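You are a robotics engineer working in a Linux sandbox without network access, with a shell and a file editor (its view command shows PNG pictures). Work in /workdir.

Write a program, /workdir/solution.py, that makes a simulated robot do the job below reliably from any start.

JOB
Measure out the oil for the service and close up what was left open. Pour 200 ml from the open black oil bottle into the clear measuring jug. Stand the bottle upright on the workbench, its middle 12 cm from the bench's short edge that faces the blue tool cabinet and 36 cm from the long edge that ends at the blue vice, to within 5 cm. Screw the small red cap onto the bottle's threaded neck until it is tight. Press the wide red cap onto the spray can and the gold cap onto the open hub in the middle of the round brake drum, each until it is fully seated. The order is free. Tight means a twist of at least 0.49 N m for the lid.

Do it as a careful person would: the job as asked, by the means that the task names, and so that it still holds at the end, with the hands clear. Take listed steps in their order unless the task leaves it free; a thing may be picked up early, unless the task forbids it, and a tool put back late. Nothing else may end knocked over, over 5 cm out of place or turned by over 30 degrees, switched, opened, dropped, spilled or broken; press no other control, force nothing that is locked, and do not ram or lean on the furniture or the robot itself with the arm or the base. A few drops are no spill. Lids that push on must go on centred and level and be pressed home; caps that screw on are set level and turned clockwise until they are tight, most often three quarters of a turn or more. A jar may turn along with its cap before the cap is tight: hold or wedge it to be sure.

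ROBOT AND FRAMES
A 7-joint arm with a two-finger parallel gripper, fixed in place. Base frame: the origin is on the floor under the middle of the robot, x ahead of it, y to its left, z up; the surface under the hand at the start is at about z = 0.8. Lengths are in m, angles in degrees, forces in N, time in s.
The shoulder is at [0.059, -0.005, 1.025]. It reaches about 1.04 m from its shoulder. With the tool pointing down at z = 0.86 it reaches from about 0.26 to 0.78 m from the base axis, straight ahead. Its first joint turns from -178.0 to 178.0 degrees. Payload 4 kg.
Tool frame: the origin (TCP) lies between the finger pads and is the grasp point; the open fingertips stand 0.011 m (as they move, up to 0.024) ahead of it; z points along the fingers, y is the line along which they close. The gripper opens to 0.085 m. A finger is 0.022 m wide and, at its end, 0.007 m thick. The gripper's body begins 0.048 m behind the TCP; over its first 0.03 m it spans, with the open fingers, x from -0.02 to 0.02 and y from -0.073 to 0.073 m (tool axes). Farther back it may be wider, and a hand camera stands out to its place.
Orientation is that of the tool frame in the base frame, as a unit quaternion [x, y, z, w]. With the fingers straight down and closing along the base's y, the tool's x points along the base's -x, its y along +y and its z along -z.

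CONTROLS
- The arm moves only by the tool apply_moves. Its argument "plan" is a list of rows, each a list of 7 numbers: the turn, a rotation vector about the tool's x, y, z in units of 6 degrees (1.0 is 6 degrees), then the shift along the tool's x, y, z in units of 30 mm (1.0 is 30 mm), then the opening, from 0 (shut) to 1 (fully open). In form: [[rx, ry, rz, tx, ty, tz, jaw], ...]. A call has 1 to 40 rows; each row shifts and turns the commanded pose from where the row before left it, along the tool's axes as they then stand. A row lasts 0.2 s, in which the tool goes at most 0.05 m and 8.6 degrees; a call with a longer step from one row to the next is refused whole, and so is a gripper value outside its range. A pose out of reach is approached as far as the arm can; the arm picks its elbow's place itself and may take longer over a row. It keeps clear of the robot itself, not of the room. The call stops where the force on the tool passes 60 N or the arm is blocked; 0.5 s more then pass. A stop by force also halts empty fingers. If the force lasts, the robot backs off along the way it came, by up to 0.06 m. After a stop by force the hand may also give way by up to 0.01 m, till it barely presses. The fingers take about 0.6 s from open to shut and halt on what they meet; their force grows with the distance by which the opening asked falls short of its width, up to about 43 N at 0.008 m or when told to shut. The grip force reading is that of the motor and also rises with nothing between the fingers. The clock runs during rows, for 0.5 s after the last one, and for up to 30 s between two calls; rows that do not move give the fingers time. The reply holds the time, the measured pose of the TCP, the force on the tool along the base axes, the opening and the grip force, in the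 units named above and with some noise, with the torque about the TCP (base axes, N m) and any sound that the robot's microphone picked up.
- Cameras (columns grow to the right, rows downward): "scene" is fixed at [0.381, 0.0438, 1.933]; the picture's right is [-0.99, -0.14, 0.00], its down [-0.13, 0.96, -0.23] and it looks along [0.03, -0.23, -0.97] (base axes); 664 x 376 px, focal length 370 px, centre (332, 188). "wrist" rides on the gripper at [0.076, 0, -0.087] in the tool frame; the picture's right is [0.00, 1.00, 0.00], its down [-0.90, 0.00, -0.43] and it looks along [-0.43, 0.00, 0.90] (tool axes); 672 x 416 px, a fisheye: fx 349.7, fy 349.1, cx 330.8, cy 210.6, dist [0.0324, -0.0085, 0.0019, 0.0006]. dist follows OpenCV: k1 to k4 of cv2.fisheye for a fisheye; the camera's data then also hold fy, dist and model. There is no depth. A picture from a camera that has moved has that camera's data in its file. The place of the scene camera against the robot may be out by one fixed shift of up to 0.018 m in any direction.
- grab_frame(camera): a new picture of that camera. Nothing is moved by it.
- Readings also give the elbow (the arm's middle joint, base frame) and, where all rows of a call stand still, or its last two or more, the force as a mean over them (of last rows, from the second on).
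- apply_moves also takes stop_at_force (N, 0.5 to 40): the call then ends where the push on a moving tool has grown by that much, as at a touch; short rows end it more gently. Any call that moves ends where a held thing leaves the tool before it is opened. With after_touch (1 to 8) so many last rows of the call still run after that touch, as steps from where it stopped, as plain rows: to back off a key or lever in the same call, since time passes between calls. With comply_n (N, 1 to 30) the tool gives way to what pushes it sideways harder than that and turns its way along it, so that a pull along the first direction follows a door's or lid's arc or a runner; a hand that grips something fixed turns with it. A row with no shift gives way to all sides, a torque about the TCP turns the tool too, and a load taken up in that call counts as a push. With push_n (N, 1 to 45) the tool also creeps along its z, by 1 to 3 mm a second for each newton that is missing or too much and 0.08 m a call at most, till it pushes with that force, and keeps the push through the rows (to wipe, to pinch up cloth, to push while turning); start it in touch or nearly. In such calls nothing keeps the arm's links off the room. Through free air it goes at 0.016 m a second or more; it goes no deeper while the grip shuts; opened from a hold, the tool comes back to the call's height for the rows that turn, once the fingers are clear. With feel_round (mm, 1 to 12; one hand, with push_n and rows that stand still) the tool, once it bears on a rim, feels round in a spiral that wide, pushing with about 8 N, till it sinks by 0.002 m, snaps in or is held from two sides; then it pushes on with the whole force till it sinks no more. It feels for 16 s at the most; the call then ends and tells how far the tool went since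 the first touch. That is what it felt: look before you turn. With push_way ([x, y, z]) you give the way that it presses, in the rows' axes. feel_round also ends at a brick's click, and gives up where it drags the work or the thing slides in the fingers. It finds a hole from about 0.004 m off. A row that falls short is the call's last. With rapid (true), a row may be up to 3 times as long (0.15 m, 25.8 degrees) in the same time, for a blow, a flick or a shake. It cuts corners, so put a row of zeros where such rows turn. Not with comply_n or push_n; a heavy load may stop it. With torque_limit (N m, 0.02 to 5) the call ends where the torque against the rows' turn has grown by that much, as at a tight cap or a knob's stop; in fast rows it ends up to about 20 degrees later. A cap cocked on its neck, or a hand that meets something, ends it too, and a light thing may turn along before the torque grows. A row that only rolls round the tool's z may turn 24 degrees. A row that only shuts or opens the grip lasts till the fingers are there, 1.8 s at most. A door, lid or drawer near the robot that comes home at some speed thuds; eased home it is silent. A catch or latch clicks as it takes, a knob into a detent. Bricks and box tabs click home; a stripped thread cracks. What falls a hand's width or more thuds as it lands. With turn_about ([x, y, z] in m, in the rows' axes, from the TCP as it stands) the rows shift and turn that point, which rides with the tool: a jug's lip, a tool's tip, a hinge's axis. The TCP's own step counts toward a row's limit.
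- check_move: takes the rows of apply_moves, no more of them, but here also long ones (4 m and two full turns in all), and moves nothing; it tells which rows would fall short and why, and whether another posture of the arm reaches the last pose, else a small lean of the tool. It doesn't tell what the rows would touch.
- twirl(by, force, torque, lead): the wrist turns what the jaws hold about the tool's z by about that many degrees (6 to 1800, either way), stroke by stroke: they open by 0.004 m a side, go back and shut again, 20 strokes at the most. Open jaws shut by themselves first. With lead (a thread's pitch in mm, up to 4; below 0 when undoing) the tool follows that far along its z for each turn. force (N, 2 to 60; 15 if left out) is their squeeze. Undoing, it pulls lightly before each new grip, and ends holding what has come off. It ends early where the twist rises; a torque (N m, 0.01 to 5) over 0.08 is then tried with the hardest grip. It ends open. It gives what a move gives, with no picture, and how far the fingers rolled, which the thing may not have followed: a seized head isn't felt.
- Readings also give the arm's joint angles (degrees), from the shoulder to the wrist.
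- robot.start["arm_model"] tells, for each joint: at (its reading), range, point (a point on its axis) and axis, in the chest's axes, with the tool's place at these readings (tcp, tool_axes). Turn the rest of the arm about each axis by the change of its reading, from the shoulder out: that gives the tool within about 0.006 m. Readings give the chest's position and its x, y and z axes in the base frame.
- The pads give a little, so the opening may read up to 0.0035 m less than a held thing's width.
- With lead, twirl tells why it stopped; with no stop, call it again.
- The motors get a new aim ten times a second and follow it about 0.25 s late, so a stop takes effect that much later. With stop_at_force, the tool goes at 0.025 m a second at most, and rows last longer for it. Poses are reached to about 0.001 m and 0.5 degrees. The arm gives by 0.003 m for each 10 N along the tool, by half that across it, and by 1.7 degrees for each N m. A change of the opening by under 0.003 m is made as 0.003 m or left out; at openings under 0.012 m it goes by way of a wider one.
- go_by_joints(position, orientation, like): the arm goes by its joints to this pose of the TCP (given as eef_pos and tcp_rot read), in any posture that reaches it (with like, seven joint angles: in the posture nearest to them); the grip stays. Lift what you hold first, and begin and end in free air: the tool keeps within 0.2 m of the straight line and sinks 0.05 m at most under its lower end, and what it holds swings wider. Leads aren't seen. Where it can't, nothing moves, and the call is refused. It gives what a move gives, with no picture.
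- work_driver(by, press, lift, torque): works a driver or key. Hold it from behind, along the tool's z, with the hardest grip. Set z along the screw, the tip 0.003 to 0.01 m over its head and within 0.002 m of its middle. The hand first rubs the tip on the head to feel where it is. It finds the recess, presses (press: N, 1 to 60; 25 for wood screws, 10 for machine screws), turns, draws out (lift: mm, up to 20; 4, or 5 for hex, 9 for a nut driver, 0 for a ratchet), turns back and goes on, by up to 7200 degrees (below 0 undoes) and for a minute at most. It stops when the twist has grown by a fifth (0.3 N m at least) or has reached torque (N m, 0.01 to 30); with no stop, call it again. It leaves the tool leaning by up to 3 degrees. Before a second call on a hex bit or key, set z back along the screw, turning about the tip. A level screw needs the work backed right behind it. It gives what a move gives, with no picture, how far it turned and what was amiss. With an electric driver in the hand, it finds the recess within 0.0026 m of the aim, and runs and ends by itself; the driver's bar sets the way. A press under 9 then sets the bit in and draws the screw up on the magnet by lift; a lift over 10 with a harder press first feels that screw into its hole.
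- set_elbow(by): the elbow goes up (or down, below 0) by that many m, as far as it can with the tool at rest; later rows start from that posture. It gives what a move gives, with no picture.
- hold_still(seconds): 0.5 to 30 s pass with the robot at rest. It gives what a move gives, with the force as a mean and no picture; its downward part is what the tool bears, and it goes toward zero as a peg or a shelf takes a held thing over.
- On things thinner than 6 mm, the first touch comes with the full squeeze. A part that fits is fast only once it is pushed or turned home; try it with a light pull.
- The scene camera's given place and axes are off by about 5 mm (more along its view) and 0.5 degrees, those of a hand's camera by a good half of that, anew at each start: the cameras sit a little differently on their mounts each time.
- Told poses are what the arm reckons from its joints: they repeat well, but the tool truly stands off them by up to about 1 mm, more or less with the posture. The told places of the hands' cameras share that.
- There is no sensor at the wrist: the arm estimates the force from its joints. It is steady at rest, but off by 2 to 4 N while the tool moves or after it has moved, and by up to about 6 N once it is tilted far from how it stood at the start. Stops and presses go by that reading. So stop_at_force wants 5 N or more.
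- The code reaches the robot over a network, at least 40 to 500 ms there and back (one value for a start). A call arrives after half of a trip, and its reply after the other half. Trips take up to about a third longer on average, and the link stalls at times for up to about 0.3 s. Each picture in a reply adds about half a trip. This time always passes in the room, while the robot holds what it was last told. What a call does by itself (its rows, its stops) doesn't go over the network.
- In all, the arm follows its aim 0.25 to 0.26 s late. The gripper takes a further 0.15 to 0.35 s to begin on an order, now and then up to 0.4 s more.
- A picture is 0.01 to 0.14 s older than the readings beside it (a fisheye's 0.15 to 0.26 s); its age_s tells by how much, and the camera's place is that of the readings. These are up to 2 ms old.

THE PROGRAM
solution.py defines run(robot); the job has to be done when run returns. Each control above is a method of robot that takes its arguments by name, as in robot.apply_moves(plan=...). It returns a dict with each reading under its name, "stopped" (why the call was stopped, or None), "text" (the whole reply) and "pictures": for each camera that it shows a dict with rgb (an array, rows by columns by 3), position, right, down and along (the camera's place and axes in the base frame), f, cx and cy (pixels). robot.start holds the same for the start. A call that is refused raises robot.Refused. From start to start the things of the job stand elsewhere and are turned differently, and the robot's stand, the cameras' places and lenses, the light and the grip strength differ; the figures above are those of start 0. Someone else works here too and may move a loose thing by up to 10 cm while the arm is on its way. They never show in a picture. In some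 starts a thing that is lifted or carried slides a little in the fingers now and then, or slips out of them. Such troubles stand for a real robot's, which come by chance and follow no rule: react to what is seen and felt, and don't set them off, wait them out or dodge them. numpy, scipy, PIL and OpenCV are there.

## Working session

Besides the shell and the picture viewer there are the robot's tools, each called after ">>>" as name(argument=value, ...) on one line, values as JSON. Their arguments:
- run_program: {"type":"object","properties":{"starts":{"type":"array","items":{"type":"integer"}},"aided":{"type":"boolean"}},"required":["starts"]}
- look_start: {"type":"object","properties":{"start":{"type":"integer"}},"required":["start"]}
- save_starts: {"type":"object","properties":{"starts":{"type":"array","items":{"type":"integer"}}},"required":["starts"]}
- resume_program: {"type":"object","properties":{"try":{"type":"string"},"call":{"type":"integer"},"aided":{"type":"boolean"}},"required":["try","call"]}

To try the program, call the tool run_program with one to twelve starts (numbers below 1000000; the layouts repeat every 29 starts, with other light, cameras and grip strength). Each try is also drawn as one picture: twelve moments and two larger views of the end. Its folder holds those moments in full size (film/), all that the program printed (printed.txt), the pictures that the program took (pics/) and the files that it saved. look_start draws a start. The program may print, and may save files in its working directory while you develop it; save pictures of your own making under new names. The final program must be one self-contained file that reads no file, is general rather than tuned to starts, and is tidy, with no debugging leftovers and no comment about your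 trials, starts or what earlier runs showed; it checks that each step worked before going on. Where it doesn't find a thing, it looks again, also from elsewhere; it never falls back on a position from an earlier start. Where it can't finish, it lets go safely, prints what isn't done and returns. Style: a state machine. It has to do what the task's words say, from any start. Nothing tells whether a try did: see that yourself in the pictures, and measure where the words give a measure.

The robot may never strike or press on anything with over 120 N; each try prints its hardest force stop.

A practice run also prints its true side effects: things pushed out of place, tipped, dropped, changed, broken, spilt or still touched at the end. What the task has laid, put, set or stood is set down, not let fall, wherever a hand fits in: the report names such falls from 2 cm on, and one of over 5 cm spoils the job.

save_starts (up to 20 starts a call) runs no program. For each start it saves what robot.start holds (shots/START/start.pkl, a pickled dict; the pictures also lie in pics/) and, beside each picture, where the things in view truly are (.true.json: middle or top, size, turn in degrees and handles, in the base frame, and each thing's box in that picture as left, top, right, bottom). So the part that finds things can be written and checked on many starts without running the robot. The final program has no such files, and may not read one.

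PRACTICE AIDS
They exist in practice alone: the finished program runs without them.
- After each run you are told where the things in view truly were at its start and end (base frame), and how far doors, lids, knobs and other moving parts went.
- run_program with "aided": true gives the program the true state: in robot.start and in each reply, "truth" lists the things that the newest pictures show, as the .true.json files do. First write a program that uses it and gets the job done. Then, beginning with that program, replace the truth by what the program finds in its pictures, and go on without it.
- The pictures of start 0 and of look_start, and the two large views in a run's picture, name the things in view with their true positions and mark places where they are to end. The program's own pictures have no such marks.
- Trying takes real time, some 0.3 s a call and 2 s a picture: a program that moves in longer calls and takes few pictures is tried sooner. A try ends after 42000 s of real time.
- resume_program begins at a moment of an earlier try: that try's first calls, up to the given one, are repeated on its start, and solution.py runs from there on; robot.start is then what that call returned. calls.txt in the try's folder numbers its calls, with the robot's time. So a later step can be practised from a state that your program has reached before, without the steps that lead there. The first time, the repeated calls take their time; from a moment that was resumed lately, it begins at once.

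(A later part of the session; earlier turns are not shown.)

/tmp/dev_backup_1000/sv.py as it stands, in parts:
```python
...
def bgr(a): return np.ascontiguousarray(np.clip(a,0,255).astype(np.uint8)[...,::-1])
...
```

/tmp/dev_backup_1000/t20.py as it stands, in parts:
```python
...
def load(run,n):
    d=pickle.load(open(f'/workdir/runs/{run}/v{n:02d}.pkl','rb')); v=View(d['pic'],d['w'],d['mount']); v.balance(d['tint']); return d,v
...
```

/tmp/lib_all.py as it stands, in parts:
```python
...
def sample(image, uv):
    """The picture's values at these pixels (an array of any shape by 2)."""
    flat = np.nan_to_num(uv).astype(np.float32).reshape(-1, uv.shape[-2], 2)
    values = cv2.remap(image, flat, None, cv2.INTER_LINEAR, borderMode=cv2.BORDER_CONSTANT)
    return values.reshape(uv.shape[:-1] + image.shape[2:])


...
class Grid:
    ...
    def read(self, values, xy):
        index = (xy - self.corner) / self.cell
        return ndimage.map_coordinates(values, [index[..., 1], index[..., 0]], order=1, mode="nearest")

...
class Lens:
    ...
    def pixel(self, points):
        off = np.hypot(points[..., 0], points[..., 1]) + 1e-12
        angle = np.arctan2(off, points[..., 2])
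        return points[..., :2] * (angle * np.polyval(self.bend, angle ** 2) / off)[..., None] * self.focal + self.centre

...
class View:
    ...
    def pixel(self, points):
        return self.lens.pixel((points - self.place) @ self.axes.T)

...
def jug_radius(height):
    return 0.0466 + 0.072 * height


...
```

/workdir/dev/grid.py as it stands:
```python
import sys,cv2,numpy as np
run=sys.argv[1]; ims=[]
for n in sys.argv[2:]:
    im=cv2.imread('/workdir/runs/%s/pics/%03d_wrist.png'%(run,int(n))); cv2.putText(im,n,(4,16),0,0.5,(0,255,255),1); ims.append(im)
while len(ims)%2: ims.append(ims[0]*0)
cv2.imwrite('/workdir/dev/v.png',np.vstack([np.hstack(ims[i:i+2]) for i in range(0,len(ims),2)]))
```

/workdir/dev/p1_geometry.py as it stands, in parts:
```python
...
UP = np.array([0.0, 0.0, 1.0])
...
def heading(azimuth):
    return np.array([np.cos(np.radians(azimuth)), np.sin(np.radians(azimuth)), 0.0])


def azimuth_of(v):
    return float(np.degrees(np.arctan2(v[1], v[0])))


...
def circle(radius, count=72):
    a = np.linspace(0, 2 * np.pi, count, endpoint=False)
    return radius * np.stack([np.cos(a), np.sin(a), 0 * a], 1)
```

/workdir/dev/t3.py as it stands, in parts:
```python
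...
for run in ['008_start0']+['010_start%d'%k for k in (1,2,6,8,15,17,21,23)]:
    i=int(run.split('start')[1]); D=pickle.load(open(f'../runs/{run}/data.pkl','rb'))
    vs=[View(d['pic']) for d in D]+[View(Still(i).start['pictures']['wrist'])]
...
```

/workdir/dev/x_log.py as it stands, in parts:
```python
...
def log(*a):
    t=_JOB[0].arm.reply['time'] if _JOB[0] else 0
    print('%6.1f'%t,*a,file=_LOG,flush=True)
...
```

```bash
cd /workdir; for d in runs/052_*; do echo == $d; grep -E "EXP|TROUBLE|end:" $d/log.txt | cut -c1-170; done
```

```text
== runs/052_start13
  67.7   EXP wide cap touch (0, 0) z-home 1.6 true tilt 1 true z 0.954 off [0. 0.] seat tilt 0 w 0.0652 lean 34 
  80.3   EXP wide cap touch (2, 0) z-home 2.8 true tilt 3 true z 0.955 off [2. 0.] seat tilt 0 w 0.0652 lean 31 
  93.7   EXP wide cap touch (-2, 0) z-home 2.7 true tilt 1 true z 0.954 off [ 1. -1.] seat tilt 0 w 0.0648 lean 30 
 106.8   EXP wide cap touch (0, 2) z-home 2.7 true tilt 2 true z 0.955 off [1. 0.] seat tilt 0 w 0.0648 lean 29 
 119.9   EXP wide cap touch (3.5, 0) z-home 2.9 true tilt 3 true z 0.955 off [4. 1.] seat tilt 0 w 0.0648 lean 28 
 133.6   EXP wide cap touch (-3.5, 0) z-home 5.2 true tilt 4 true z 0.957 off [1. 0.] seat tilt 0 w 0.0648 lean 26 
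 146.7   EXP wide cap touch (0, -3.5) z-home 3.1 true tilt 3 true z 0.955 off [2. 0.] seat tilt 0 w 0.0648 lean 27 
 207.0   EXP small cap touch (0, 0) z-home 2.1 true tilt 0 true z 1.019 off [0. 0.] seat tilt 0 w 0.0391 lean 1 
 217.8   EXP small cap touch (2, 0) z-home 17.2 true tilt 2 true z 1.034 off [3. 0.] seat tilt 0 w 0.0391 lean 3 
 236.5   EXP small cap felt z-home 17.7 true tilt 2 true z 1.034 off [-1.  0.] seat tilt 1 w 0.0391 lean 3 
 247.3   EXP small cap touch (-2, 0) z-home 18.6 true tilt 2 true z 1.035 off [-1.  0.] seat tilt 0 w 0.0391 lean 3 
 266.1   EXP small cap felt z-home 19.5 true tilt 1 true z 1.036 off [-2.  3.] seat tilt 2 w 0.0391 lean 3 
 276.8   EXP small cap touch (0, 2) z-home 17.6 true tilt 2 true z 1.034 off [ 0. -2.] seat tilt 0 w 0.0391 lean 3 
 285.4   EXP small cap felt z-home 2.0 true tilt 0 true z 1.019 off [0. 0.] seat tilt 0 w 0.0391 lean 3 
 296.3   EXP small cap touch (3.5, 0) z-home 17.4 true tilt 2 true z 1.034 off [ 4. -0.] seat tilt 0 w 0.0391 lean 5 
 315.1   EXP small cap felt z-home 17.6 true tilt 3 true z 1.034 off [ 6. -3.] seat tilt 1 w 0.0391 lean 6 
 325.8   EXP small cap touch (-3.5, 0) z-home 18.6 true tilt 2 true z 1.035 off [-3. -0.] seat tilt 0 w 0.0391 lean 5 
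 344.5   EXP small cap felt z-home 18.1 true tilt 1 true z 1.034 off [-5.  4.] seat tilt 1 w 0.0391 lean 5 
 355.1   EXP small cap touch (0, -3.5) z-home 18.5 true tilt 2 true z 1.034 off [1. 3.] seat tilt 0 w 0.0391 lean 7 
 365.6   EXP small cap felt z-home 2.7 true tilt 0 true z 1.018 off [0. 0.] seat tilt 0 w 0.0391 lean 6 
 386.5 end: calls 214 real 483 s todo [] failures {}
== runs/052_start17
  63.9   EXP wide cap touch (0, 0) z-home 0.6 true tilt 1 true z 0.954 off [0. 0.] seat tilt 0 w 0.0653 lean 24 
  76.0   EXP wide cap touch (2, 0) z-home 1.7 true tilt 2 true z 0.954 off [ 3. -1.] seat tilt 0 w 0.0653 lean 24 
  87.0   EXP wide cap touch (-2, 0) z-home 1.7 true tilt 1 true z 0.954 off [1. 1.] seat tilt 0 w 0.0653 lean 24 
  98.0   EXP wide cap touch (0, 2) z-home 1.6 true tilt 2 true z 0.954 off [1. 1.] seat tilt 0 w 0.0649 lean 24 
 109.9   EXP wide cap touch (3.5, 0) z-home 2.1 true tilt 2 true z 0.955 off [ 3. -1.] seat tilt 0 w 0.0649 lean 23 
 121.0   EXP wide cap touch (-3.5, 0) z-home 3.0 true tilt 1 true z 0.955 off [-1.  0.] seat tilt 0 w 0.0649 lean 24 
 132.2   EXP wide cap touch (0, -3.5) z-home 2.1 true tilt 2 true z 0.955 off [1. 2.] seat tilt 0 w 0.0649 lean 23 
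 181.5   EXP small cap touch (0, 0) z-home 2.6 true tilt 0 true z 1.019 off [1. 0.] seat tilt 0 w 0.0394 lean 1 
 191.3   EXP small cap touch (2, 0) z-home 17.9 true tilt 1 true z 1.034 off [3. 1.] seat tilt 0 w 0.0394 lean 2 
 209.6   EXP small cap felt z-home 18.7 true tilt 1 true z 1.035 off [ 2. -2.] seat tilt 2 w 0.0394 lean 2 
 219.4   EXP small cap touch (-2, 0) z-home 18.4 true tilt 1 true z 1.034 off [-1. -0.] seat tilt 0 w 0.0394 lean 1 
 237.8   EXP small cap felt z-home 18.2 true tilt 1 true z 1.034 off [-6. -2.] seat tilt 0 w 0.0394 lean 1 
 247.7   EXP small cap touch (0, 2) z-home 18.4 true tilt 1 true z 1.034 off [ 0. -1.] seat tilt 0 w 0.0394 lean 3 
 266.0   EXP small cap felt z-home 18.8 true tilt 1 true z 1.035 off [ 1. -4.] seat tilt 2 w 0.0394 lean 4 
 276.0   EXP small cap touch (3.5, 0) z-home 18.5 true tilt 1 true z 1.034 off [3. 0.] seat tilt 0 w 0.0394 lean 3 
 294.3   EXP small cap felt z-home 18.8 true tilt 2 true z 1.034 off [ 4. -3.] seat tilt 1 w 0.0394 lean 4 
 304.0   EXP small cap touch (-3.5, 0) z-home 18.7 true tilt 1 true z 1.034 off [-3. -0.] seat tilt 0 w 0.0394 lean 3 
 322.3   EXP small cap felt z-home 17.9 true tilt 1 true z 1.034 off [-5.  7.] seat tilt 0 w 0.0394 lean 3 
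 332.0   EXP small cap touch (0, -3.5) z-home 18.3 true tilt 1 true z 1.034 off [2. 4.] seat tilt 0 w 0.0394 lean 4 
 350.4   EXP small cap felt z-home 19.0 true tilt 1 true z 1.035 off [5. 4.] seat tilt 1 w 0.0394 lean 4 
 367.1 end: calls 214 real 444 s todo [] failures {}
== runs/052_start2
 148.1   EXP small cap touch (0, 0) z-home 2.5 true tilt 0 true z 1.019 off [0. 0.] seat tilt 0 w 0.0389 lean 1 
 162.2   EXP small cap touch (2, 0) z-home 18.3 true tilt 1 true z 1.034 off [ 2. -0.] seat tilt 0 w 0.0389 lean 2 
 181.7   EXP small cap felt z-home 18.9 true tilt 2 true z 1.035 off [ 4. -1.] seat tilt 2 w 0.0389 lean 3 
 195.4   EXP small cap touch (-2, 0) z-home 18.4 true tilt 1 true z 1.034 off [-2.  0.] seat tilt 0 w 0.0389 lean 2 
 214.8   EXP small cap felt z-home 2.6 true tilt 0 true z 1.019 off [0. 0.] seat tilt 0 w 0.0389 lean 2 
 228.4   EXP small cap touch (0, 2) z-home 18.2 true tilt 1 true z 1.034 off [-0. -2.] seat tilt 0 w 0.0389 lean 3 
 248.1   EXP small cap felt z-home 18.3 true tilt 1 true z 1.034 off [-3. -0.] seat tilt 0 w 0.0389 lean 2 
 262.1   EXP small cap touch (3.5, 0) z-home 18.1 true tilt 1 true z 1.034 off [3. 0.] seat tilt 0 w 0.0389 lean 4 
 281.9   EXP small cap felt z-home 18.4 true tilt 2 true z 1.034 off [6. 0.] seat tilt 1 w 0.0389 lean 4 
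 295.8   EXP small cap touch (-3.5, 0) z-home 17.4 true tilt 2 true z 1.035 off [-3.  1.] seat tilt 0 w 0.0389 lean 5 
 315.5   EXP small cap felt z-home 18.7 true tilt 1 true z 1.036 off [-3. -2.] seat tilt 2 w 0.0389 lean 5 
 330.2   EXP small cap touch (0, -3.5) z-home 12.7 true tilt 1 true z 1.034 off [-0.  3.] seat tilt 0 w 0.0389 lean 6 
 349.9   EXP small cap felt z-home 13.0 true tilt 1 true z 1.035 off [-3.  3.] seat tilt 1 w 0.0389 lean 5 
 592.7   EXP wide cap touch (0, 0) z-home 0.4 true tilt 1 true z 0.954 off [0. 0.] seat tilt 0 w 0.066 lean 14 
 610.6   EXP wide cap touch (2, 0) z-home 1.6 true tilt 1 true z 0.954 off [ 2. -0.] seat tilt 0 w 0.066 lean 14 
 626.3   EXP wide cap touch (-2, 0) z-home 0.9 true tilt 1 true z 0.954 off [0. 0.] seat tilt 0 w 0.0653 lean 14 
 641.8   EXP wide cap touch (0, 2) z-home 4.6 true tilt 3 true z 0.955 off [-1.  0.] seat tilt 0 w 0.0648 lean 16 
 657.0   EXP wide cap touch (3.5, 0) z-home 0.7 true tilt 6 true z 0.958 off [0. 0.] seat tilt 1 w 0.0648 lean 16 
 672.5   EXP wide cap touch (-3.5, 0) z-home 4.8 true tilt 6 true z 0.955 off [-5. -0.] seat tilt 0 w 0.0648 lean 16 
 689.0   EXP wide cap touch (0, -3.5) z-home 5.5 true tilt 6 true z 0.956 off [-2.  3.] seat tilt 0 w 0.0648 lean 16 
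 710.4 end: calls 311 real 803 s todo [] failures {'wide cap': 1}
== runs/052_start604
  63.1   EXP wide cap touch (0, 0) z-home 2.0 true tilt 1 true z 0.955 off [1. 0.] seat tilt 0 w 0.0651 lean 33 
  76.0   EXP wide cap touch (2, 0) z-home 4.4 true tilt 3 true z 0.955 off [2. 0.] seat tilt 0 w 0.0651 lean 31 
  89.0   EXP wide cap touch (-2, 0) z-home 4.2 true tilt 4 true z 0.955 off [ 1. -0.] seat tilt 0 w 0.0651 lean 30 
 102.4   EXP wide cap touch (0, 2) z-home 4.4 true tilt 5 true z 0.958 off [ 0. -1.] seat tilt 0 w 0.0648 lean 28 
 208.5   EXP small cap touch (0, 0) z-home 3.1 true tilt 0 true z 1.019 off [0. 0.] seat tilt 0 w 0.0393 lean 2 
 219.2   EXP small cap touch (2, 0) z-home 18.3 true tilt 2 true z 1.034 off [2. 0.] seat tilt 0 w 0.0393 lean 4 
 237.8   EXP small cap felt z-home 19.7 true tilt 2 true z 1.035 off [ 2. -3.] seat tilt 1 w 0.0393 lean 3 
 249.3   EXP small cap touch (-2, 0) z-home 18.6 true tilt 0 true z 1.034 off [-2.  0.] seat tilt 0 w 0.0393 lean 4 
 256.3   EXP small cap felt z-home 2.9 true tilt 0 true z 1.019 off [0. 0.] seat tilt 0 w 0.0393 lean 4 
 267.1   EXP small cap touch (0, 2) z-home 18.7 true tilt 1 true z 1.034 off [ 0. -3.] seat tilt 0 w 0.0393 lean 5 
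 285.8   EXP small cap felt z-home 18.7 true tilt 2 true z 1.034 off [-3. -3.] seat tilt 1 w 0.0393 lean 5 
 297.0   EXP small cap touch (3.5, 0) z-home 18.0 true tilt 2 true z 1.034 off [4. 0.] seat tilt 0 w 0.0393 lean 7 
 315.6   EXP small cap felt z-home 18.3 true tilt 2 true z 1.034 off [ 6. -2.] seat tilt 1 w 0.0393 lean 8 
 327.9   EXP small cap touch (-3.5, 0) z-home 19.1 true tilt 1 true z 1.035 off [-4. -0.] seat tilt 0 w 0.0393 lean 7 
 346.6   EXP small cap felt z-home 19.8 true tilt 1 true z 1.029 off [-4. -3.] seat tilt 2 w 0.0393 lean 7 
 357.4   EXP small cap touch (0, -3.5) z-home 18.3 true tilt 2 true z 1.034 off [0. 3.] seat tilt 0 w 0.0393 lean 9 
 376.0   EXP small cap felt z-home 19.6 true tilt 2 true z 1.035 off [-0.  2.] seat tilt 2 w 0.0393 lean 9 
 424.7   EXP wide cap touch (3.5, 0) z-home 3.7 true tilt 2 true z 0.955 off [-0. -1.] seat tilt 0 w 0.0648 lean 34 
 440.1   EXP wide cap touch (-3.5, 0) z-home 2.0 true tilt 3 true z 0.955 off [-4.  0.] seat tilt 0 w 0.0648 lean 32 
 453.9   EXP wide cap touch (0, -3.5) z-home 3.1 true tilt 0 true z 0.954 off [1. 2.] seat tilt 0 w 0.0648 lean 29 
 474.5 end: calls 256 real 580 s todo [] failures {'wide cap': 1}
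```

```bash
cd /workdir; for s in 582 600 589; do echo == $s; awk '{printf "%s:%s:%s ", $1,$2,substr($4,1,2)}' runs/045_start$s/calls.txt | fold -w 220 | sed -n 5,17p; echo; done; grep -h -E "METERED|OIL|jug holds" runs/041*/log.txt | cut -c1-90 | head -90
```

```text
== 582
:141.0:go 81:144.1:go 82:147.1:go 83:148.2:ho 84:148.4:gr 85:149.5:ap 86:155.9:ap 87:157.3:ap 88:159.2:ap 89:160.7:ap 90:162.7:go 91:163.8:ho 92:163.9:gr 93:167.3:go 94:168.4:ho 95:168.7:gr 96:171.9:ap 97:173.1:ho 98:173
.2:gr 99:175.3:ap 100:176.4:ho 101:177.8:ho 102:179.1:ho 103:180.4:ho 104:181.8:ho 105:182.8:ap 106:184.2:ho 107:185.5:ho 108:186.8:ho 109:188.1:ho 110:188.9:ap 111:190.3:ho 112:191.6:ho 113:192.9:ho 114:194.3:ho 115:195
.6:ho 116:196.4:ap 117:197.7:ho 118:199.1:ho 119:200.4:ho 120:201.7:ho 121:203.0:ho 122:204.6:ho 123:205.9:ho 124:207.2:ho 125:208.1:ap 126:209.4:ho 127:210.7:ho 128:212.1:ho 129:213.4:ho 130:214.7:ho 131:216.0:ho 132:21
7.4:ho 133:218.2:ap 134:219.5:ho 135:220.8:ho 136:222.2:ho 137:223.5:ho 138:224.8:ho 139:226.2:ho 140:227.5:ho 141:228.8:ho 142:230.2:ho 143:231.5:ho 144:232.8:ho 145:233.6:ap 146:234.9:ho 147:236.2:ho 148:240.5:ap 149:2
43.0:go 150:245.5:go 151:246.6:ho 152:246.7:gr 153:248.7:ap 154:251.9:ap 155:254.1:ap 156:257.0:ap 157:260.6:go 158:261.8:ho 159:261.9:gr 160:264.3:go 161:266.4:go 162:267.7:ho 163:267.8:gr 164:269.5:go 165:272.8:go 166:
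276.0:go 167:279.2:go 168:282.5:go 169:283.6:ho 170:283.8:gr 171:286.3:go 172:288.6:go 173:289.8:ho 174:289.9:gr 175:294.0:go 176:298.0:go 177:299.1:ho 178:299.2:gr 179:307.6:go 180:311.7:go 181:313.7:go 182:315.6:go 183
:316.7:ho 184:317.0:gr 185:318.1:ap 186:324.8:ap 187:326.2:ap 188:328.3:ap 189:329.7:ap 190:331.6:go 191:332.7:ho 192:332.9:gr 193:336.3:go 194:337.4:ho 195:337.6:gr 196:340.8:ap 197:341.9:ho 198:342.1:gr 199:344.4:ap 20
0:345.5:ho 201:346.9:ho 202:348.2:ho 203:349.5:ho 204:350.8:ho 205:351.7:ap 206:353.0:ho 207:354.3:ho 208:355.6:ho 209:357.0:ho 210:358.3:ho 211:359.6:ho 212:360.6:ap 213:361.9:ho 214:363.3:ho 215:364.6:ho 216:366.0:ho 2
17:370.2:ap 218:372.6:go 219:374.6:go 220:375.7:ho 221:375.8:gr 222:377.8:ap 223:380.8:ap 224:382.0:ap 225:384.6:ap 226:388.5:go 227:393.4:go 228:394.5:ho 229:394.6:gr 230:399.2:go 231:403.5:go 232:404.6:ho 233:404.8:gr 
234:407.6:go 235:409.9:go 236:412.3:go 237:415.4:go 238:418.2:go 239:419.3:ho 240:419.4:gr 241:421.8:go 242:423.9:go 243:426.6:go 244:429.2:go 245:432.0:go 246:435.4:go 247:436.5:ho 248:436.7:gr 249:439.7:go 250:442.2:go
 251:445.3:go 252:447.8:go 253:450.2:go 254:451.4:ho 255:451.5:gr 256:454.5:go 257:457.2:go 258:459.6:go 259:462.3:go 260:463.4:ho 261:463.6:gr 262:464.6:ap 263:467.6:ap 264:469.7:ap 265:471.2:ap 266:477.8:go 267:485.6:g
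o 268:486.7:ho 269:486.8:gr 270:488.3:ap 271:489.3:ap 272:491.3:ap 273:499.4:ap 274:500.6:ho 275:500.7:gr 276:502.7:ap 277:503.9:ap 278:504.7:ap 279:511.8:go 280:512.9:ho 281:513.0:gr 282:516.0:go 283:518.1:go 284:520.9:
ap 285:523.0:ap 286:528.3:ap 287:529.4:ho 288:529.6:gr 289:530.8:ap 290:531.8:ap 291:532.9:ap 292:533.9:ap 293:535.0:ap 294:536.0:ap 295:537.0:ap 296:538.0:ap 297:539.1:ap 298:540.1:ap 299:541.1:ap 300:542.1:ap 301:544.2

== 600
:135.2:ap 81:136.4:ap 82:139.4:ap 83:140.8:ap 84:141.8:ap 85:143.4:ap 86:145.4:go 87:146.5:ho 88:146.6:gr 89:149.4:go 90:150.5:ho 91:150.6:gr 92:157.2:go 93:158.3:ho 94:158.4:gr 95:159.5:ap 96:162.1:ap 97:164.2:ap 98:165
.1:ap 99:169.7:ap 100:170.6:ap 101:172.6:ap 102:174.0:ap 103:175.4:ap 104:178.2:go 105:179.3:ho 106:179.4:gr 107:185.8:go 108:188.3:go 109:189.3:ho 110:189.5:gr 111:190.6:ap 112:197.3:ap 113:198.7:ap 114:200.4:ap 115:201
.8:ap 116:206.2:go 117:209.0:go 118:210.1:ho 119:210.2:gr 120:213.2:go 121:214.3:ho 122:214.4:gr 123:217.6:ap 124:218.7:ho 125:218.8:gr 126:220.9:ap 127:222.0:ho 128:223.3:ho 129:224.6:ho 130:225.9:ho 131:227.2:ho 132:22
8.3:ap 133:229.6:ho 134:230.9:ho 135:232.2:ho 136:233.5:ho 137:235.1:ap 138:236.3:ho 139:237.6:ho 140:238.9:ho 141:240.2:ho 142:241.5:ho 143:242.8:ho 144:244.1:ho 145:245.4:ho 146:246.2:ap 147:247.5:ho 148:248.8:ho 149:2
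50.1:ho 150:251.4:ho 151:252.7:ho 152:254.0:ho 153:255.3:ho 154:259.4:ap 155:261.7:go 156:263.0:go 157:264.1:ho 158:264.2:gr 159:265.9:ap 160:269.3:ap 161:271.2:ap 162:274.0:ap 163:276.2:go 164:278.5:go 165:280.6:go 166:
282.7:go 167:283.8:ho 168:283.9:gr 169:287.2:go 170:289.8:go 171:292.4:go 172:293.5:ho 173:293.6:gr 174:296.2:go 175:297.3:ho 176:297.4:gr 177:298.3:go 178:299.4:ho 179:299.5:gr 180:302.9:go 181:306.0:go 182:307.1:ho 183
:307.2:gr 184:312.4:go 185:314.6:go 186:316.8:go 187:318.9:go 188:320.0:ho 189:320.1:gr 190:321.1:ap 191:327.7:ap 192:329.1:ap 193:330.8:ap 194:332.7:ap 195:334.2:go 196:335.3:ho 197:335.4:gr 198:338.1:go 199:339.2:ho 20
0:339.3:gr 201:341.1:ap 202:344.3:ap 203:345.5:ap 204:348.3:ap 205:350.7:go 206:352.9:go 207:355.1:go 208:357.4:go 209:358.4:ho 210:358.5:gr 211:363.8:go 212:365.9:go 213:368.1:go 214:370.3:go 215:371.4:ho 216:371.4:gr 2
17:372.4:ap 218:379.0:ap 219:380.6:ap 220:382.3:ap 221:383.7:ap 222:385.2:go 223:386.4:ho 224:386.5:gr 225:389.3:go 226:390.4:ho 227:390.5:gr 228:393.6:ap 229:394.7:ho 230:394.8:gr 231:397.2:ap 232:398.3:ho 233:399.6:ho 
234:400.9:ho 235:402.2:ho 236:403.5:ho 237:404.3:ap 238:405.6:ho 239:406.9:ho 240:408.2:ho 241:412.3:ap 242:414.1:go 243:415.7:go 244:417.0:ho 245:417.2:gr 246:419.1:ap 247:422.2:ap 248:423.4:ap 249:426.2:ap 250:428.4:go
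 251:430.5:go 252:432.6:go 253:434.7:go 254:435.8:ho 255:435.9:gr 256:439.3:go 257:443.7:go 258:444.8:ho 259:444.9:gr 260:447.5:go 261:448.6:ho 262:448.7:gr 263:449.6:go 264:450.7:ho 265:450.8:gr 266:453.5:go 267:454.6:h
o 268:454.6:gr 269:455.5:go 270:456.6:ho 271:456.8:gr 272:459.2:go 273:461.3:go 274:462.4:ho 275:462.5:gr 276:464.9:go 277:467.5:go 278:468.6:ho 279:468.7:gr 280:469.6:ap 281:472.4:ap 282:473.8:ap 283:475.2:ap 284:480.8:
go 285:481.9:ho 286:483.5:ap 287:484.9:ap 288:486.3:ap 289:488.8:go 290:489.9:ho 291:490.1:gr 292:493.8:go 293:494.9:ho 294:495.0:gr 295:496.6:go 296:497.9:go 297:499.0:ho 298:499.1:gr 299:501.4:go 300:502.5:ho 301:502.6

== 589
:ap 80:147.9:ap 81:148.9:ap 82:151.4:go 83:152.7:ho 84:152.9:gr 85:156.6:go 86:158.4:ap 87:160.0:ap 88:163.2:ap 89:166.4:ap 90:168.1:ap 91:169.2:ap 92:171.1:ap 93:174.1:go 94:175.3:ho 95:175.6:gr 96:178.4:go 97:179.8:ho 
98:180.1:gr 99:189.6:go 100:192.6:go 101:193.9:ho 102:194.2:gr 103:195.6:ap 104:202.4:ap 105:203.9:ap 106:206.0:ap 107:207.7:ap 108:209.6:go 109:210.9:ho 110:211.2:gr 111:214.7:go 112:216.0:ho 113:216.3:gr 114:219.8:ap 1
15:221.2:ho 116:221.4:gr 117:223.7:ap 118:225.0:ho 119:226.5:ho 120:228.0:ho 121:229.5:ho 122:231.0:ho 123:232.2:ap 124:233.6:ho 125:235.2:ho 126:236.6:ho 127:238.1:ho 128:239.6:ho 129:241.1:ho 130:242.1:ap 131:243.6:ho 
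132:245.0:ho 133:246.5:ho 134:248.0:ho 135:249.5:ho 136:251.0:ho 137:252.4:ho 138:253.9:ho 139:255.4:ho 140:256.9:ho 141:261.9:ap 142:264.8:go 143:267.2:go 144:268.5:ho 145:268.8:gr 146:270.9:ap 147:274.4:ap 148:276.6:ap
 149:279.5:ap 150:283.9:go 151:288.1:go 152:289.4:ho 153:289.7:gr 154:293.4:go 155:296.9:go 156:298.1:ho 157:298.4:gr 158:301.4:go 159:304.3:go 160:305.6:ho 161:305.9:gr 162:308.6:go 163:309.9:ho 164:310.2:gr 165:312.9:g
o 166:315.3:go 167:316.6:ho 168:316.9:gr 169:323.2:go 170:326.2:go 171:329.1:go 172:332.0:go 173:333.2:ho 174:333.6:gr 175:334.9:ap 176:341.5:ap 177:343.3:ap 178:345.4:ap 179:346.9:ap 180:349.0:go 181:350.3:ho 182:350.5:
gr 183:353.8:go 184:355.2:ho 185:355.5:gr 186:358.9:ap 187:360.2:ho 188:360.5:gr 189:363.2:ap 190:364.5:ho 191:366.0:ho 192:367.5:ho 193:369.0:ho 194:370.5:ho 195:371.5:ap 196:373.0:ho 197:374.5:ho 198:376.1:ho 199:377.5
:ho 200:378.5:ap 201:380.0:ho 202:381.5:ho 203:383.0:ho 204:384.4:ho 205:388.7:ap 206:391.0:go 207:393.2:go 208:394.5:ho 209:394.8:gr 210:396.9:ap 211:400.3:ap 212:401.9:ap 213:404.9:ap 214:409.5:go 215:413.5:go 216:414.
9:ho 217:415.2:gr 218:418.9:go 219:422.3:go 220:423.6:ho 221:423.9:gr 222:426.9:go 223:429.7:go 224:431.0:ho 225:431.2:gr 226:434.0:go 227:435.2:ho 228:435.5:gr 229:438.3:go 230:440.7:go 231:442.0:ho 232:442.3:gr 233:448
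.9:go 234:451.7:go 235:454.6:go 236:457.4:go 237:458.8:ho 238:459.1:gr 239:460.4:ap 240:467.3:ap 241:468.9:ap 242:471.3:ap 243:472.9:ap 244:475.0:go 245:476.3:ho 246:476.7:gr 247:480.1:go 248:481.4:ho 249:481.6:gr 250:48
5.2:ap 251:486.6:ho 252:486.8:gr 253:489.4:ap 254:490.7:ho 255:492.2:ho 256:493.6:ho 257:495.1:ho 258:496.6:ho 259:497.6:ap 260:499.1:ho 261:500.6:ho 262:502.2:ho 263:503.7:ho 264:505.2:ho 265:509.4:ap 266:512.4:go 267:5
14.4:go 268:515.6:ho 269:515.9:gr 270:518.0:ap 271:521.2:ap 272:522.6:ap 273:525.6:ap 274:529.5:go 275:534.1:go 276:535.4:ho 277:535.7:gr 278:539.4:go 279:542.8:go 280:544.1:ho 281:544.4:gr 282:547.4:go 283:550.1:go 284:
551.4:ho 285:551.7:gr 286:554.4:go 287:555.7:ho 288:555.9:gr 289:558.9:go 290:561.2:go 291:563.5:go 292:565.8:go 293:568.1:go 294:569.4:ho 295:569.7:gr 296:573.6:go 297:574.9:ho 298:575.2:gr 299:576.4:ap 300:579.7:ap 301

 320.1   METERED 196.6 sd 7.9 left 523 brisk 13.9 scale 1.07
 357.8   v25 OIL 183.34082748555213
 364.9   v26 OIL 187.8236664185037
 384.3   v27 OIL 204.30332970709821
 389.0   v28 OIL 189.87306901366432
 474.1   METERED 200.6 sd 5.5 left 508 brisk 14.6 scale 1.00
 513.0   v36 OIL 221.33950332329582
 531.7   v37 OIL 207.00500739509383
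 537.6   v38 OIL 211.66445230895266
 546.5   v39 OIL 208.76239368013333
 245.7   METERED 196.6 sd 25.2 left 503 brisk 9.5 scale 0.96
 294.5   v22 OIL 184.69168376366565
 299.3   v23 OIL 186.90159922925835
 306.2   v24 OIL 182.5024377410888
 388.9   METERED 202.7 sd 9.4 left 497 brisk 16.1 scale 1.01
 436.9   v32 OIL 203.29962525002614
 441.5   v33 OIL 202.70518044388197
 444.5   v34 OIL 205.65637817937468
 282.0   METERED 196.1 sd 8.5 left 443 brisk 10.7 scale 1.16
 334.0   v24 OIL 166.4776052625072
 342.2   v25 OIL 171.51549493547282
 362.6   v26 OIL 174.24899574135102
 442.6   METERED 197.7 sd 13.7 left 449 brisk 16.7 scale 1.02
 485.9   v34 OIL 191.9557050631639
 493.7   v35 OIL 195.9452458061194
 513.6   v36 OIL 200.36295227292823
 294.1   METERED 197.3 sd 8.1 left 616 brisk 10.6 scale 1.09
 339.8   v24 OIL 165.4807580320968
 347.0   v25 OIL 164.82046860289458
 351.2   v26 OIL 161.8710270787439
 461.1   METERED 195.9 sd 6.8 left 537 brisk 15.9 scale 0.95
 505.4   v34 OIL 190.62687117446524
 512.8   v35 OIL 192.3370338635272
 517.3   v36 OIL 195.12048643075642
 285.6   METERED 196.9 sd 7.8 left 486 brisk 12.6 scale 1.09
 317.8   v25 OIL 166.33351138089043
 322.7   v26 OIL 167.7338274825209
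 328.5   v27 OIL 164.36213950162104
 402.7   METERED 196.9 sd 9.1 left 443 brisk 14.3 scale 0.98
 436.1   v35 OIL 198.22847857248004
 441.1   v36 OIL 204.47801134028862
 447.0   v37 OIL 200.95797246577104
 347.5   METERED 196.6 sd 6.9 left 411 brisk 11.9 scale 1.14
 391.4   v40 OIL 161.02844865286292
 395.9   v41 OIL 165.1463090657046
 398.9   v42 OIL 166.46372782382443
 474.4   METERED 199.2 sd 7.8 left 374 brisk 16.0 scale 1.03
 520.2   v50 OIL 194.7533720565832
 524.7   v51 OIL 195.6855768877191
 527.9   v52 OIL 195.6855793806435
 290.3   METERED 197.5 sd 9.5 left 486 brisk 11.7 scale 1.08
 328.9   v23 OIL 161.35358643876685
 335.3   v24 OIL 160.87399158106734
 341.2   v25 OIL 165.47741182914146
 428.8   METERED 197.8 sd 7.9 left 453 brisk 15.7 scale 1.03
 475.4   v34 OIL 196.75940214367952
 482.0   v35 OIL 199.03020805991665
 486.6   v36 OIL 197.92197709729552
 266.8   METERED 196.5 sd 8.1 left 511 brisk 18.3 scale 1.11
 311.0   v23 OIL 174.25113240329335
 319.0   v24 OIL 179.88032380718752
 339.8   v25 OIL 165.4798958548286
 344.9   v26 OIL 180.52989471379067
 416.1   METERED 195.6 sd 8.9 left 497 brisk 17.1 scale 1.02
 457.2   v34 OIL 197.61379116429316
 464.8   v35 OIL 194.69476883675375
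 484.7   v36 OIL 221.80816176914692
 489.0   v37 OIL 206.44519028021773
 508.7   v38 OIL 199.8597584389918
 280.5   METERED 196.8 sd 6.3 left 533 brisk 9.6 scale 1.15
 320.7   v25 OIL 172.095959206636
 329.6   v26 OIL 165.46370299955905
 339.7   v27 OIL 164.1676842042703
 411.0   METERED 196.6 sd 11.0 left 498 brisk 14.0 scale 0.99
 448.5   v35 OIL 206.80073271752366
 457.6   v36 OIL 200.82158583724723
 467.5   v37 OIL 205.6941727362539
 261.9   METERED 197.4 sd 5.5 left 378 brisk 12.1 scale 1.15
 303.0   v23 OIL 175.12219574093177
 308.2   v24 OIL 178.93628645553855
 310.9   v25 OIL 179.11143508091186
 400.1   METERED 198.9 sd 8.7 left 372 brisk 15.4 scale 1.01
 441.7   v33 OIL 184.8659171023225
 446.8   v34 OIL 192.2947595149035
 449.5   v35 OIL 195.27294005999426
 454.6   v36 OIL 189.88404628990745
```

```bash
cd /workdir; ls runs/045_start582/pics/*wrist.png | sed 's/.*\///; s/_wrist.png//' | tr '\n' ' '; sed -n '/^def read_oil/,/^def /p' dev/p4_find.py; grep -n "JUG\|jug" dev/p4_find.py | head -20
```

```text
000 004 008 011 015 018 022 026 030 039 051 055 059 068 081 095 100 106 116 120 123 183 191 196 204 208 213 220 229 232 235 260 269 273 281 290 297 304 313 319 326 333 376 385 def read_oil(view, jug):
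    """The millilitres in the jug, from the amber band that the oil makes on its near wall; None if none shows."""
    heights = np.arange(-0.012, 0.065, 0.0002)
    ways = np.array([heading(azimuth_of(view.place - jug) + aside) for aside in range(-45, 46)])
    rgb = sample(view.rgb, view.pixel(jug + jug_radius(heights)[:, None, None] * ways + heights[:, None, None] * UP))
    glare = ndimage.maximum_filter1d((rgb[40:240, :, 0] > 248).mean(0), 5)
    colours = np.log(rgb[:, glare <= np.percentile(glare, 30) + 0.02] + 10)
    red, amber = (ndimage.gaussian_filter1d(np.median(colours[..., 0] - colours[..., k], 1), 4) for k in (1, 2))
    rising = int(np.argmax(np.diff(amber[:110])))
    bare, full = amber[:rising + 1].min(), amber[rising:rising + 60].max()
    falling = rising + 20 + np.flatnonzero(red[rising + 20:] < red[rising:-20] - 0.045)
    if full - bare < 0.08 or not len(falling):
        return None
    low = heights[np.flatnonzero(amber[:rising + 60] < bare + 0.2 * (full - bare))[-1]]
    camera = view.place[2] - BENCH_Z
    level = (heights[falling[0]] - low) * camera / (camera - low) + BAND_FOOT
    return jug_millilitres(level) if abs(low) < 0.008 and level > JUG_FLOOR else None


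80:    "jug": Shape(
297:# The heights of the jug's floor, and of where the oil's band seems to begin.
298:JUG_FLOOR, BAND_FOOT = 0.0031, 0.001
301:def jug_radius(height):
305:def jug_millilitres(level):
306:    return 1e6 * np.pi / (3 * 0.072) * (jug_radius(level) ** 3 - jug_radius(JUG_FLOOR) ** 3)
309:def read_oil(view, jug):
310:    """The millilitres in the jug, from the amber band that the oil makes on its near wall; None if none shows."""
312:    ways = np.array([heading(azimuth_of(view.place - jug) + aside) for aside in range(-45, 46)])
313:    rgb = sample(view.rgb, view.pixel(jug + jug_radius(heights)[:, None, None] * ways + heights[:, None, None] * UP))
325:    return jug_millilitres(level) if abs(low) < 0.008 and level > JUG_FLOOR else None
```

```bash
cd /workdir; python3 dev/grid.py 045_start582 196 204 273 281 290 297
```

```text
(no output)
```

View /workdir/dev/v.png

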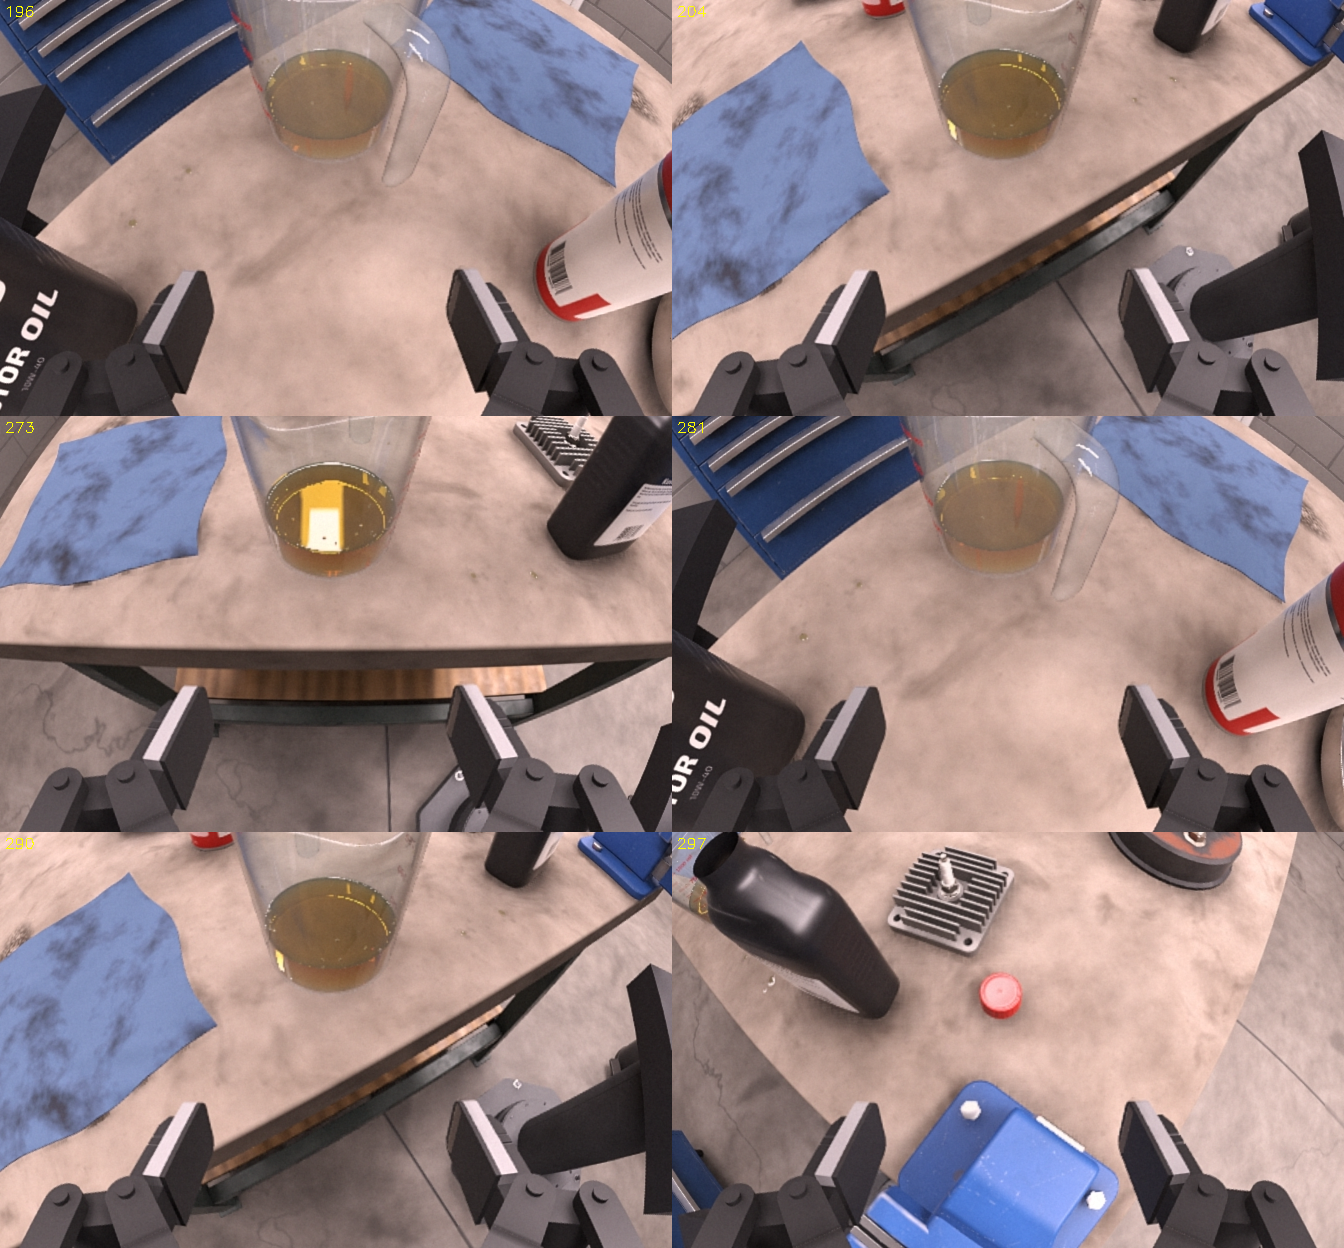

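```bash
cd /workdir/dev; cat t49.py; cat t20.py; grep -H "OIL" ../runs/041*/log.txt | sed 's/..\/runs\///; s/\/log.txt: *[0-9.]* */ /' | awk '{printf "%s:%s:%.0f ", $1,$2,$4}'
```

```text
from t48 import *
import glob
for run in sorted(glob.glob('/workdir/runs/03[678]_*')+glob.glob('/workdir/runs/04*')):
    run=run.split('/')[-1]
    if len(sys.argv)>1 and not any(run.startswith(a) for a in sys.argv[1:]): continue
    try: SS=sets(run)
    except Exception: continue
    for S in SS:
        L=[load(run,n) for n,_ in S]; T=jug_of(L[0][0])
        print(run,S[0][0],'was',[x and round(x) for _,x in S],'now',[(lambda r:r and round(r))(read_oil(v,T)) for d,v in L])
from sv import *
def load(run,n):
    d=pickle.load(open(f'/workdir/runs/{run}/v{n:02d}.pkl','rb')); v=View(d['pic'],d['w'],d['mount']); v.balance(d['tint']); return d,v
if __name__=='__main__':
    ims=[]
    for run,n in (('028_start33',9),('028_start2',9),('028_start8',12),('028_start2',12),('028_start8',21),('028_start8',18)):
        d,v=load(run,n); (name,pose),=d['held'].items(); W=chain((d['p'],d['R']),pose)
        pts,nm,ct,sn=SHAPES[name].outline(v,W); uv=v.pixel(pts@W[1].T+W[0]); im=bgr(v.rgb)
        for u,s in zip(uv,sn): cv2.circle(im,tuple(np.int32(u)),1,(0,255,0) if s else (255,0,255),-1)
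        ims.append(im)
    cv2.imwrite('v.png',np.vstack([np.hstack(ims[i:i+2]) for i in (0,2,4)]))
041_start290:v25:183 041_start290:v26:188 041_start290:v27:204 041_start290:v28:190 041_start290:v36:221 041_start290:v37:207 041_start290:v38:212 041_start290:v39:209 041_start291:v22:185 041_start291:v23:187 041_start291:v24:183 041_start291:v32:203 041_start291:v33:203 041_start291:v34:206 041_start293:v24:166 041_start293:v25:172 041_start293:v26:174 041_start293:v34:192 041_start293:v35:196 041_start293:v36:200 041_start300:v24:165 041_start300:v25:165 041_start300:v26:162 041_start300:v34:191 041_start300:v35:192 041_start300:v36:195 041_start304:v25:166 041_start304:v26:168 041_start304:v27:164 041_start304:v35:198 041_start304:v36:204 041_start304:v37:201 041_start306:v40:161 041_start306:v41:165 041_start306:v42:166 041_start306:v50:195 041_start306:v51:196 041_start306:v52:196 041_start309:v23:161 041_start309:v24:161 041_start309:v25:165 041_start309:v34:197 041_start309:v35:199 041_start309:v36:198 041_start312:v23:174 041_start312:v24:180 041_start312:v25:165 041_start312:v26:181 041_start312:v34:198 041_start312:v35:195 041_start312:v36:222 041_start312:v37:206 041_start312:v38:200 041_start315:v25:172 041_start315:v26:165 041_start315:v27:164 041_start315:v35:207 041_start315:v36:201 041_start315:v37:206 041_start318:v23:175 041_start318:v24:179 041_start318:v25:179 041_start318:v33:185 041_start318:v34:192 041_start318:v35:195 041_start318:v36:190 
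```

```bash
cd /workdir/dev; cat > t56.py <<'EOF'
from t20 import *
import re,glob
# choose close views in which the most red scale marks face the camera
C=[]
for f in glob.glob('/workdir/runs/041*/log.txt'):
    run=f.split('/')[-2]
    for m in re.finditer(r'v(\d+) OIL ([\d.]+)',open(f).read()):
        n,ml=int(m[1]),float(m[2]); d,v=load(run,n); J=d['things']['jug'][0]
        az=azimuth_of(v.place-J); hs=np.arange(0.045,0.10,0.001); ways=np.array([heading(az+a) for a in range(-35,36)])
        rgb=sample(v.rgb,v.pixel(J+jug_radius(hs)[:,None,None]*ways+hs[:,None,None]*UP)).astype(float)
        C.append((((rgb[...,0]>1.45*rgb[...,1])&(rgb[...,2]>0.75*rgb[...,1])).mean(),run,n,ml))
C.sort(reverse=True); ims=[]
for s,run,n,ml in C[:6]:
    d,v=load(run,n); J=d['things']['jug'][0]; c=v.pixel(J+0.03*UP); Z=4
    x0,y0=int(c[0])-80,max(0,int(c[1])-60); im=cv2.resize(bgr(v.rgb)[y0:y0+130,x0:x0+160],None,fx=Z,fy=Z,interpolation=cv2.INTER_CUBIC)
    az=azimuth_of(v.place-J)
    for h,col in ((0.0,(0,0,0)),(0.0208,(255,0,0)),(0.03095,(0,160,0)),(0.0376,(255,0,255))):
        for a in (-60,-50,50,60,170,180,190):
            u=(v.pixel(J+jug_radius(h)*heading(az+a)+h*UP)-[x0,y0]+0.5)*Z; cv2.circle(im,tuple(np.int32(u)),2,col,-1)
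    cv2.putText(im,'%s v%d %.0f'%(run,n,ml),(4,16),0,0.55,(0,0,0),2); ims.append(im); print(s,run,n,ml)
cv2.imwrite('v.png',np.vstack([np.hstack(ims[i:i+2]) for i in (0,2,4)]))
EOF
cat sv.py | head -20; python3 t56.py
```

```text
from lib import *
from mont import mont
import os
loadlib(globals(),['x_truth.py'])
def survey(run):
    i=int(run.split('start')[1]); D=pickle.load(open(f'/workdir/runs/{run}/data.pkl','rb'))
    vs=[View(d['pic']) for d in D]
    m=find_mount(vs); return i,vs,m
def bgr(a): return np.ascontiguousarray(np.clip(a,0,255).astype(np.uint8)[...,::-1])
RUNS=['008_start0']+['010_start%d'%k for k in (1,2,6,8,15,17,21,23)]+['024_start%d'%k for k in (119,123,127,132,134,141,142,144)]
_old=survey
def survey(run):
    f=f'/tmp/mount_{run}.npy'; i=int(run.split('start')[1]); D=pickle.load(open(f'/workdir/runs/{run}/data.pkl','rb'))
    vs=[View(d['pic']) for d in D]
    if not os.path.exists(f): np.save(f,find_mount(vs))
    m=np.load(f); [v.correct(m) for v in vs]; t=bench_tint(vs); [v.balance(t) for v in vs]
    return i,vs,m
def over(v,shape,pose,size=330,k=None,c=None):
    pts,nm,ct,sn=shape.outline(v,pose); pts=pts[sn]; uv=v.pixel(pts@pose[1].T+pose[0])
    if c is None:
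0.07520120724346077 041_start290 36 221.33950332329582
0.06287726358148893 041_start290 27 204.30332970709821
0.058098591549295774 041_start290 28 189.87306901366432
0.025150905432595575 041_start293 34 191.9557050631639
0.022635814889336015 041_start293 24 166.4776052625072
0.020372233400402416 041_start300 25 164.82046860289458
```

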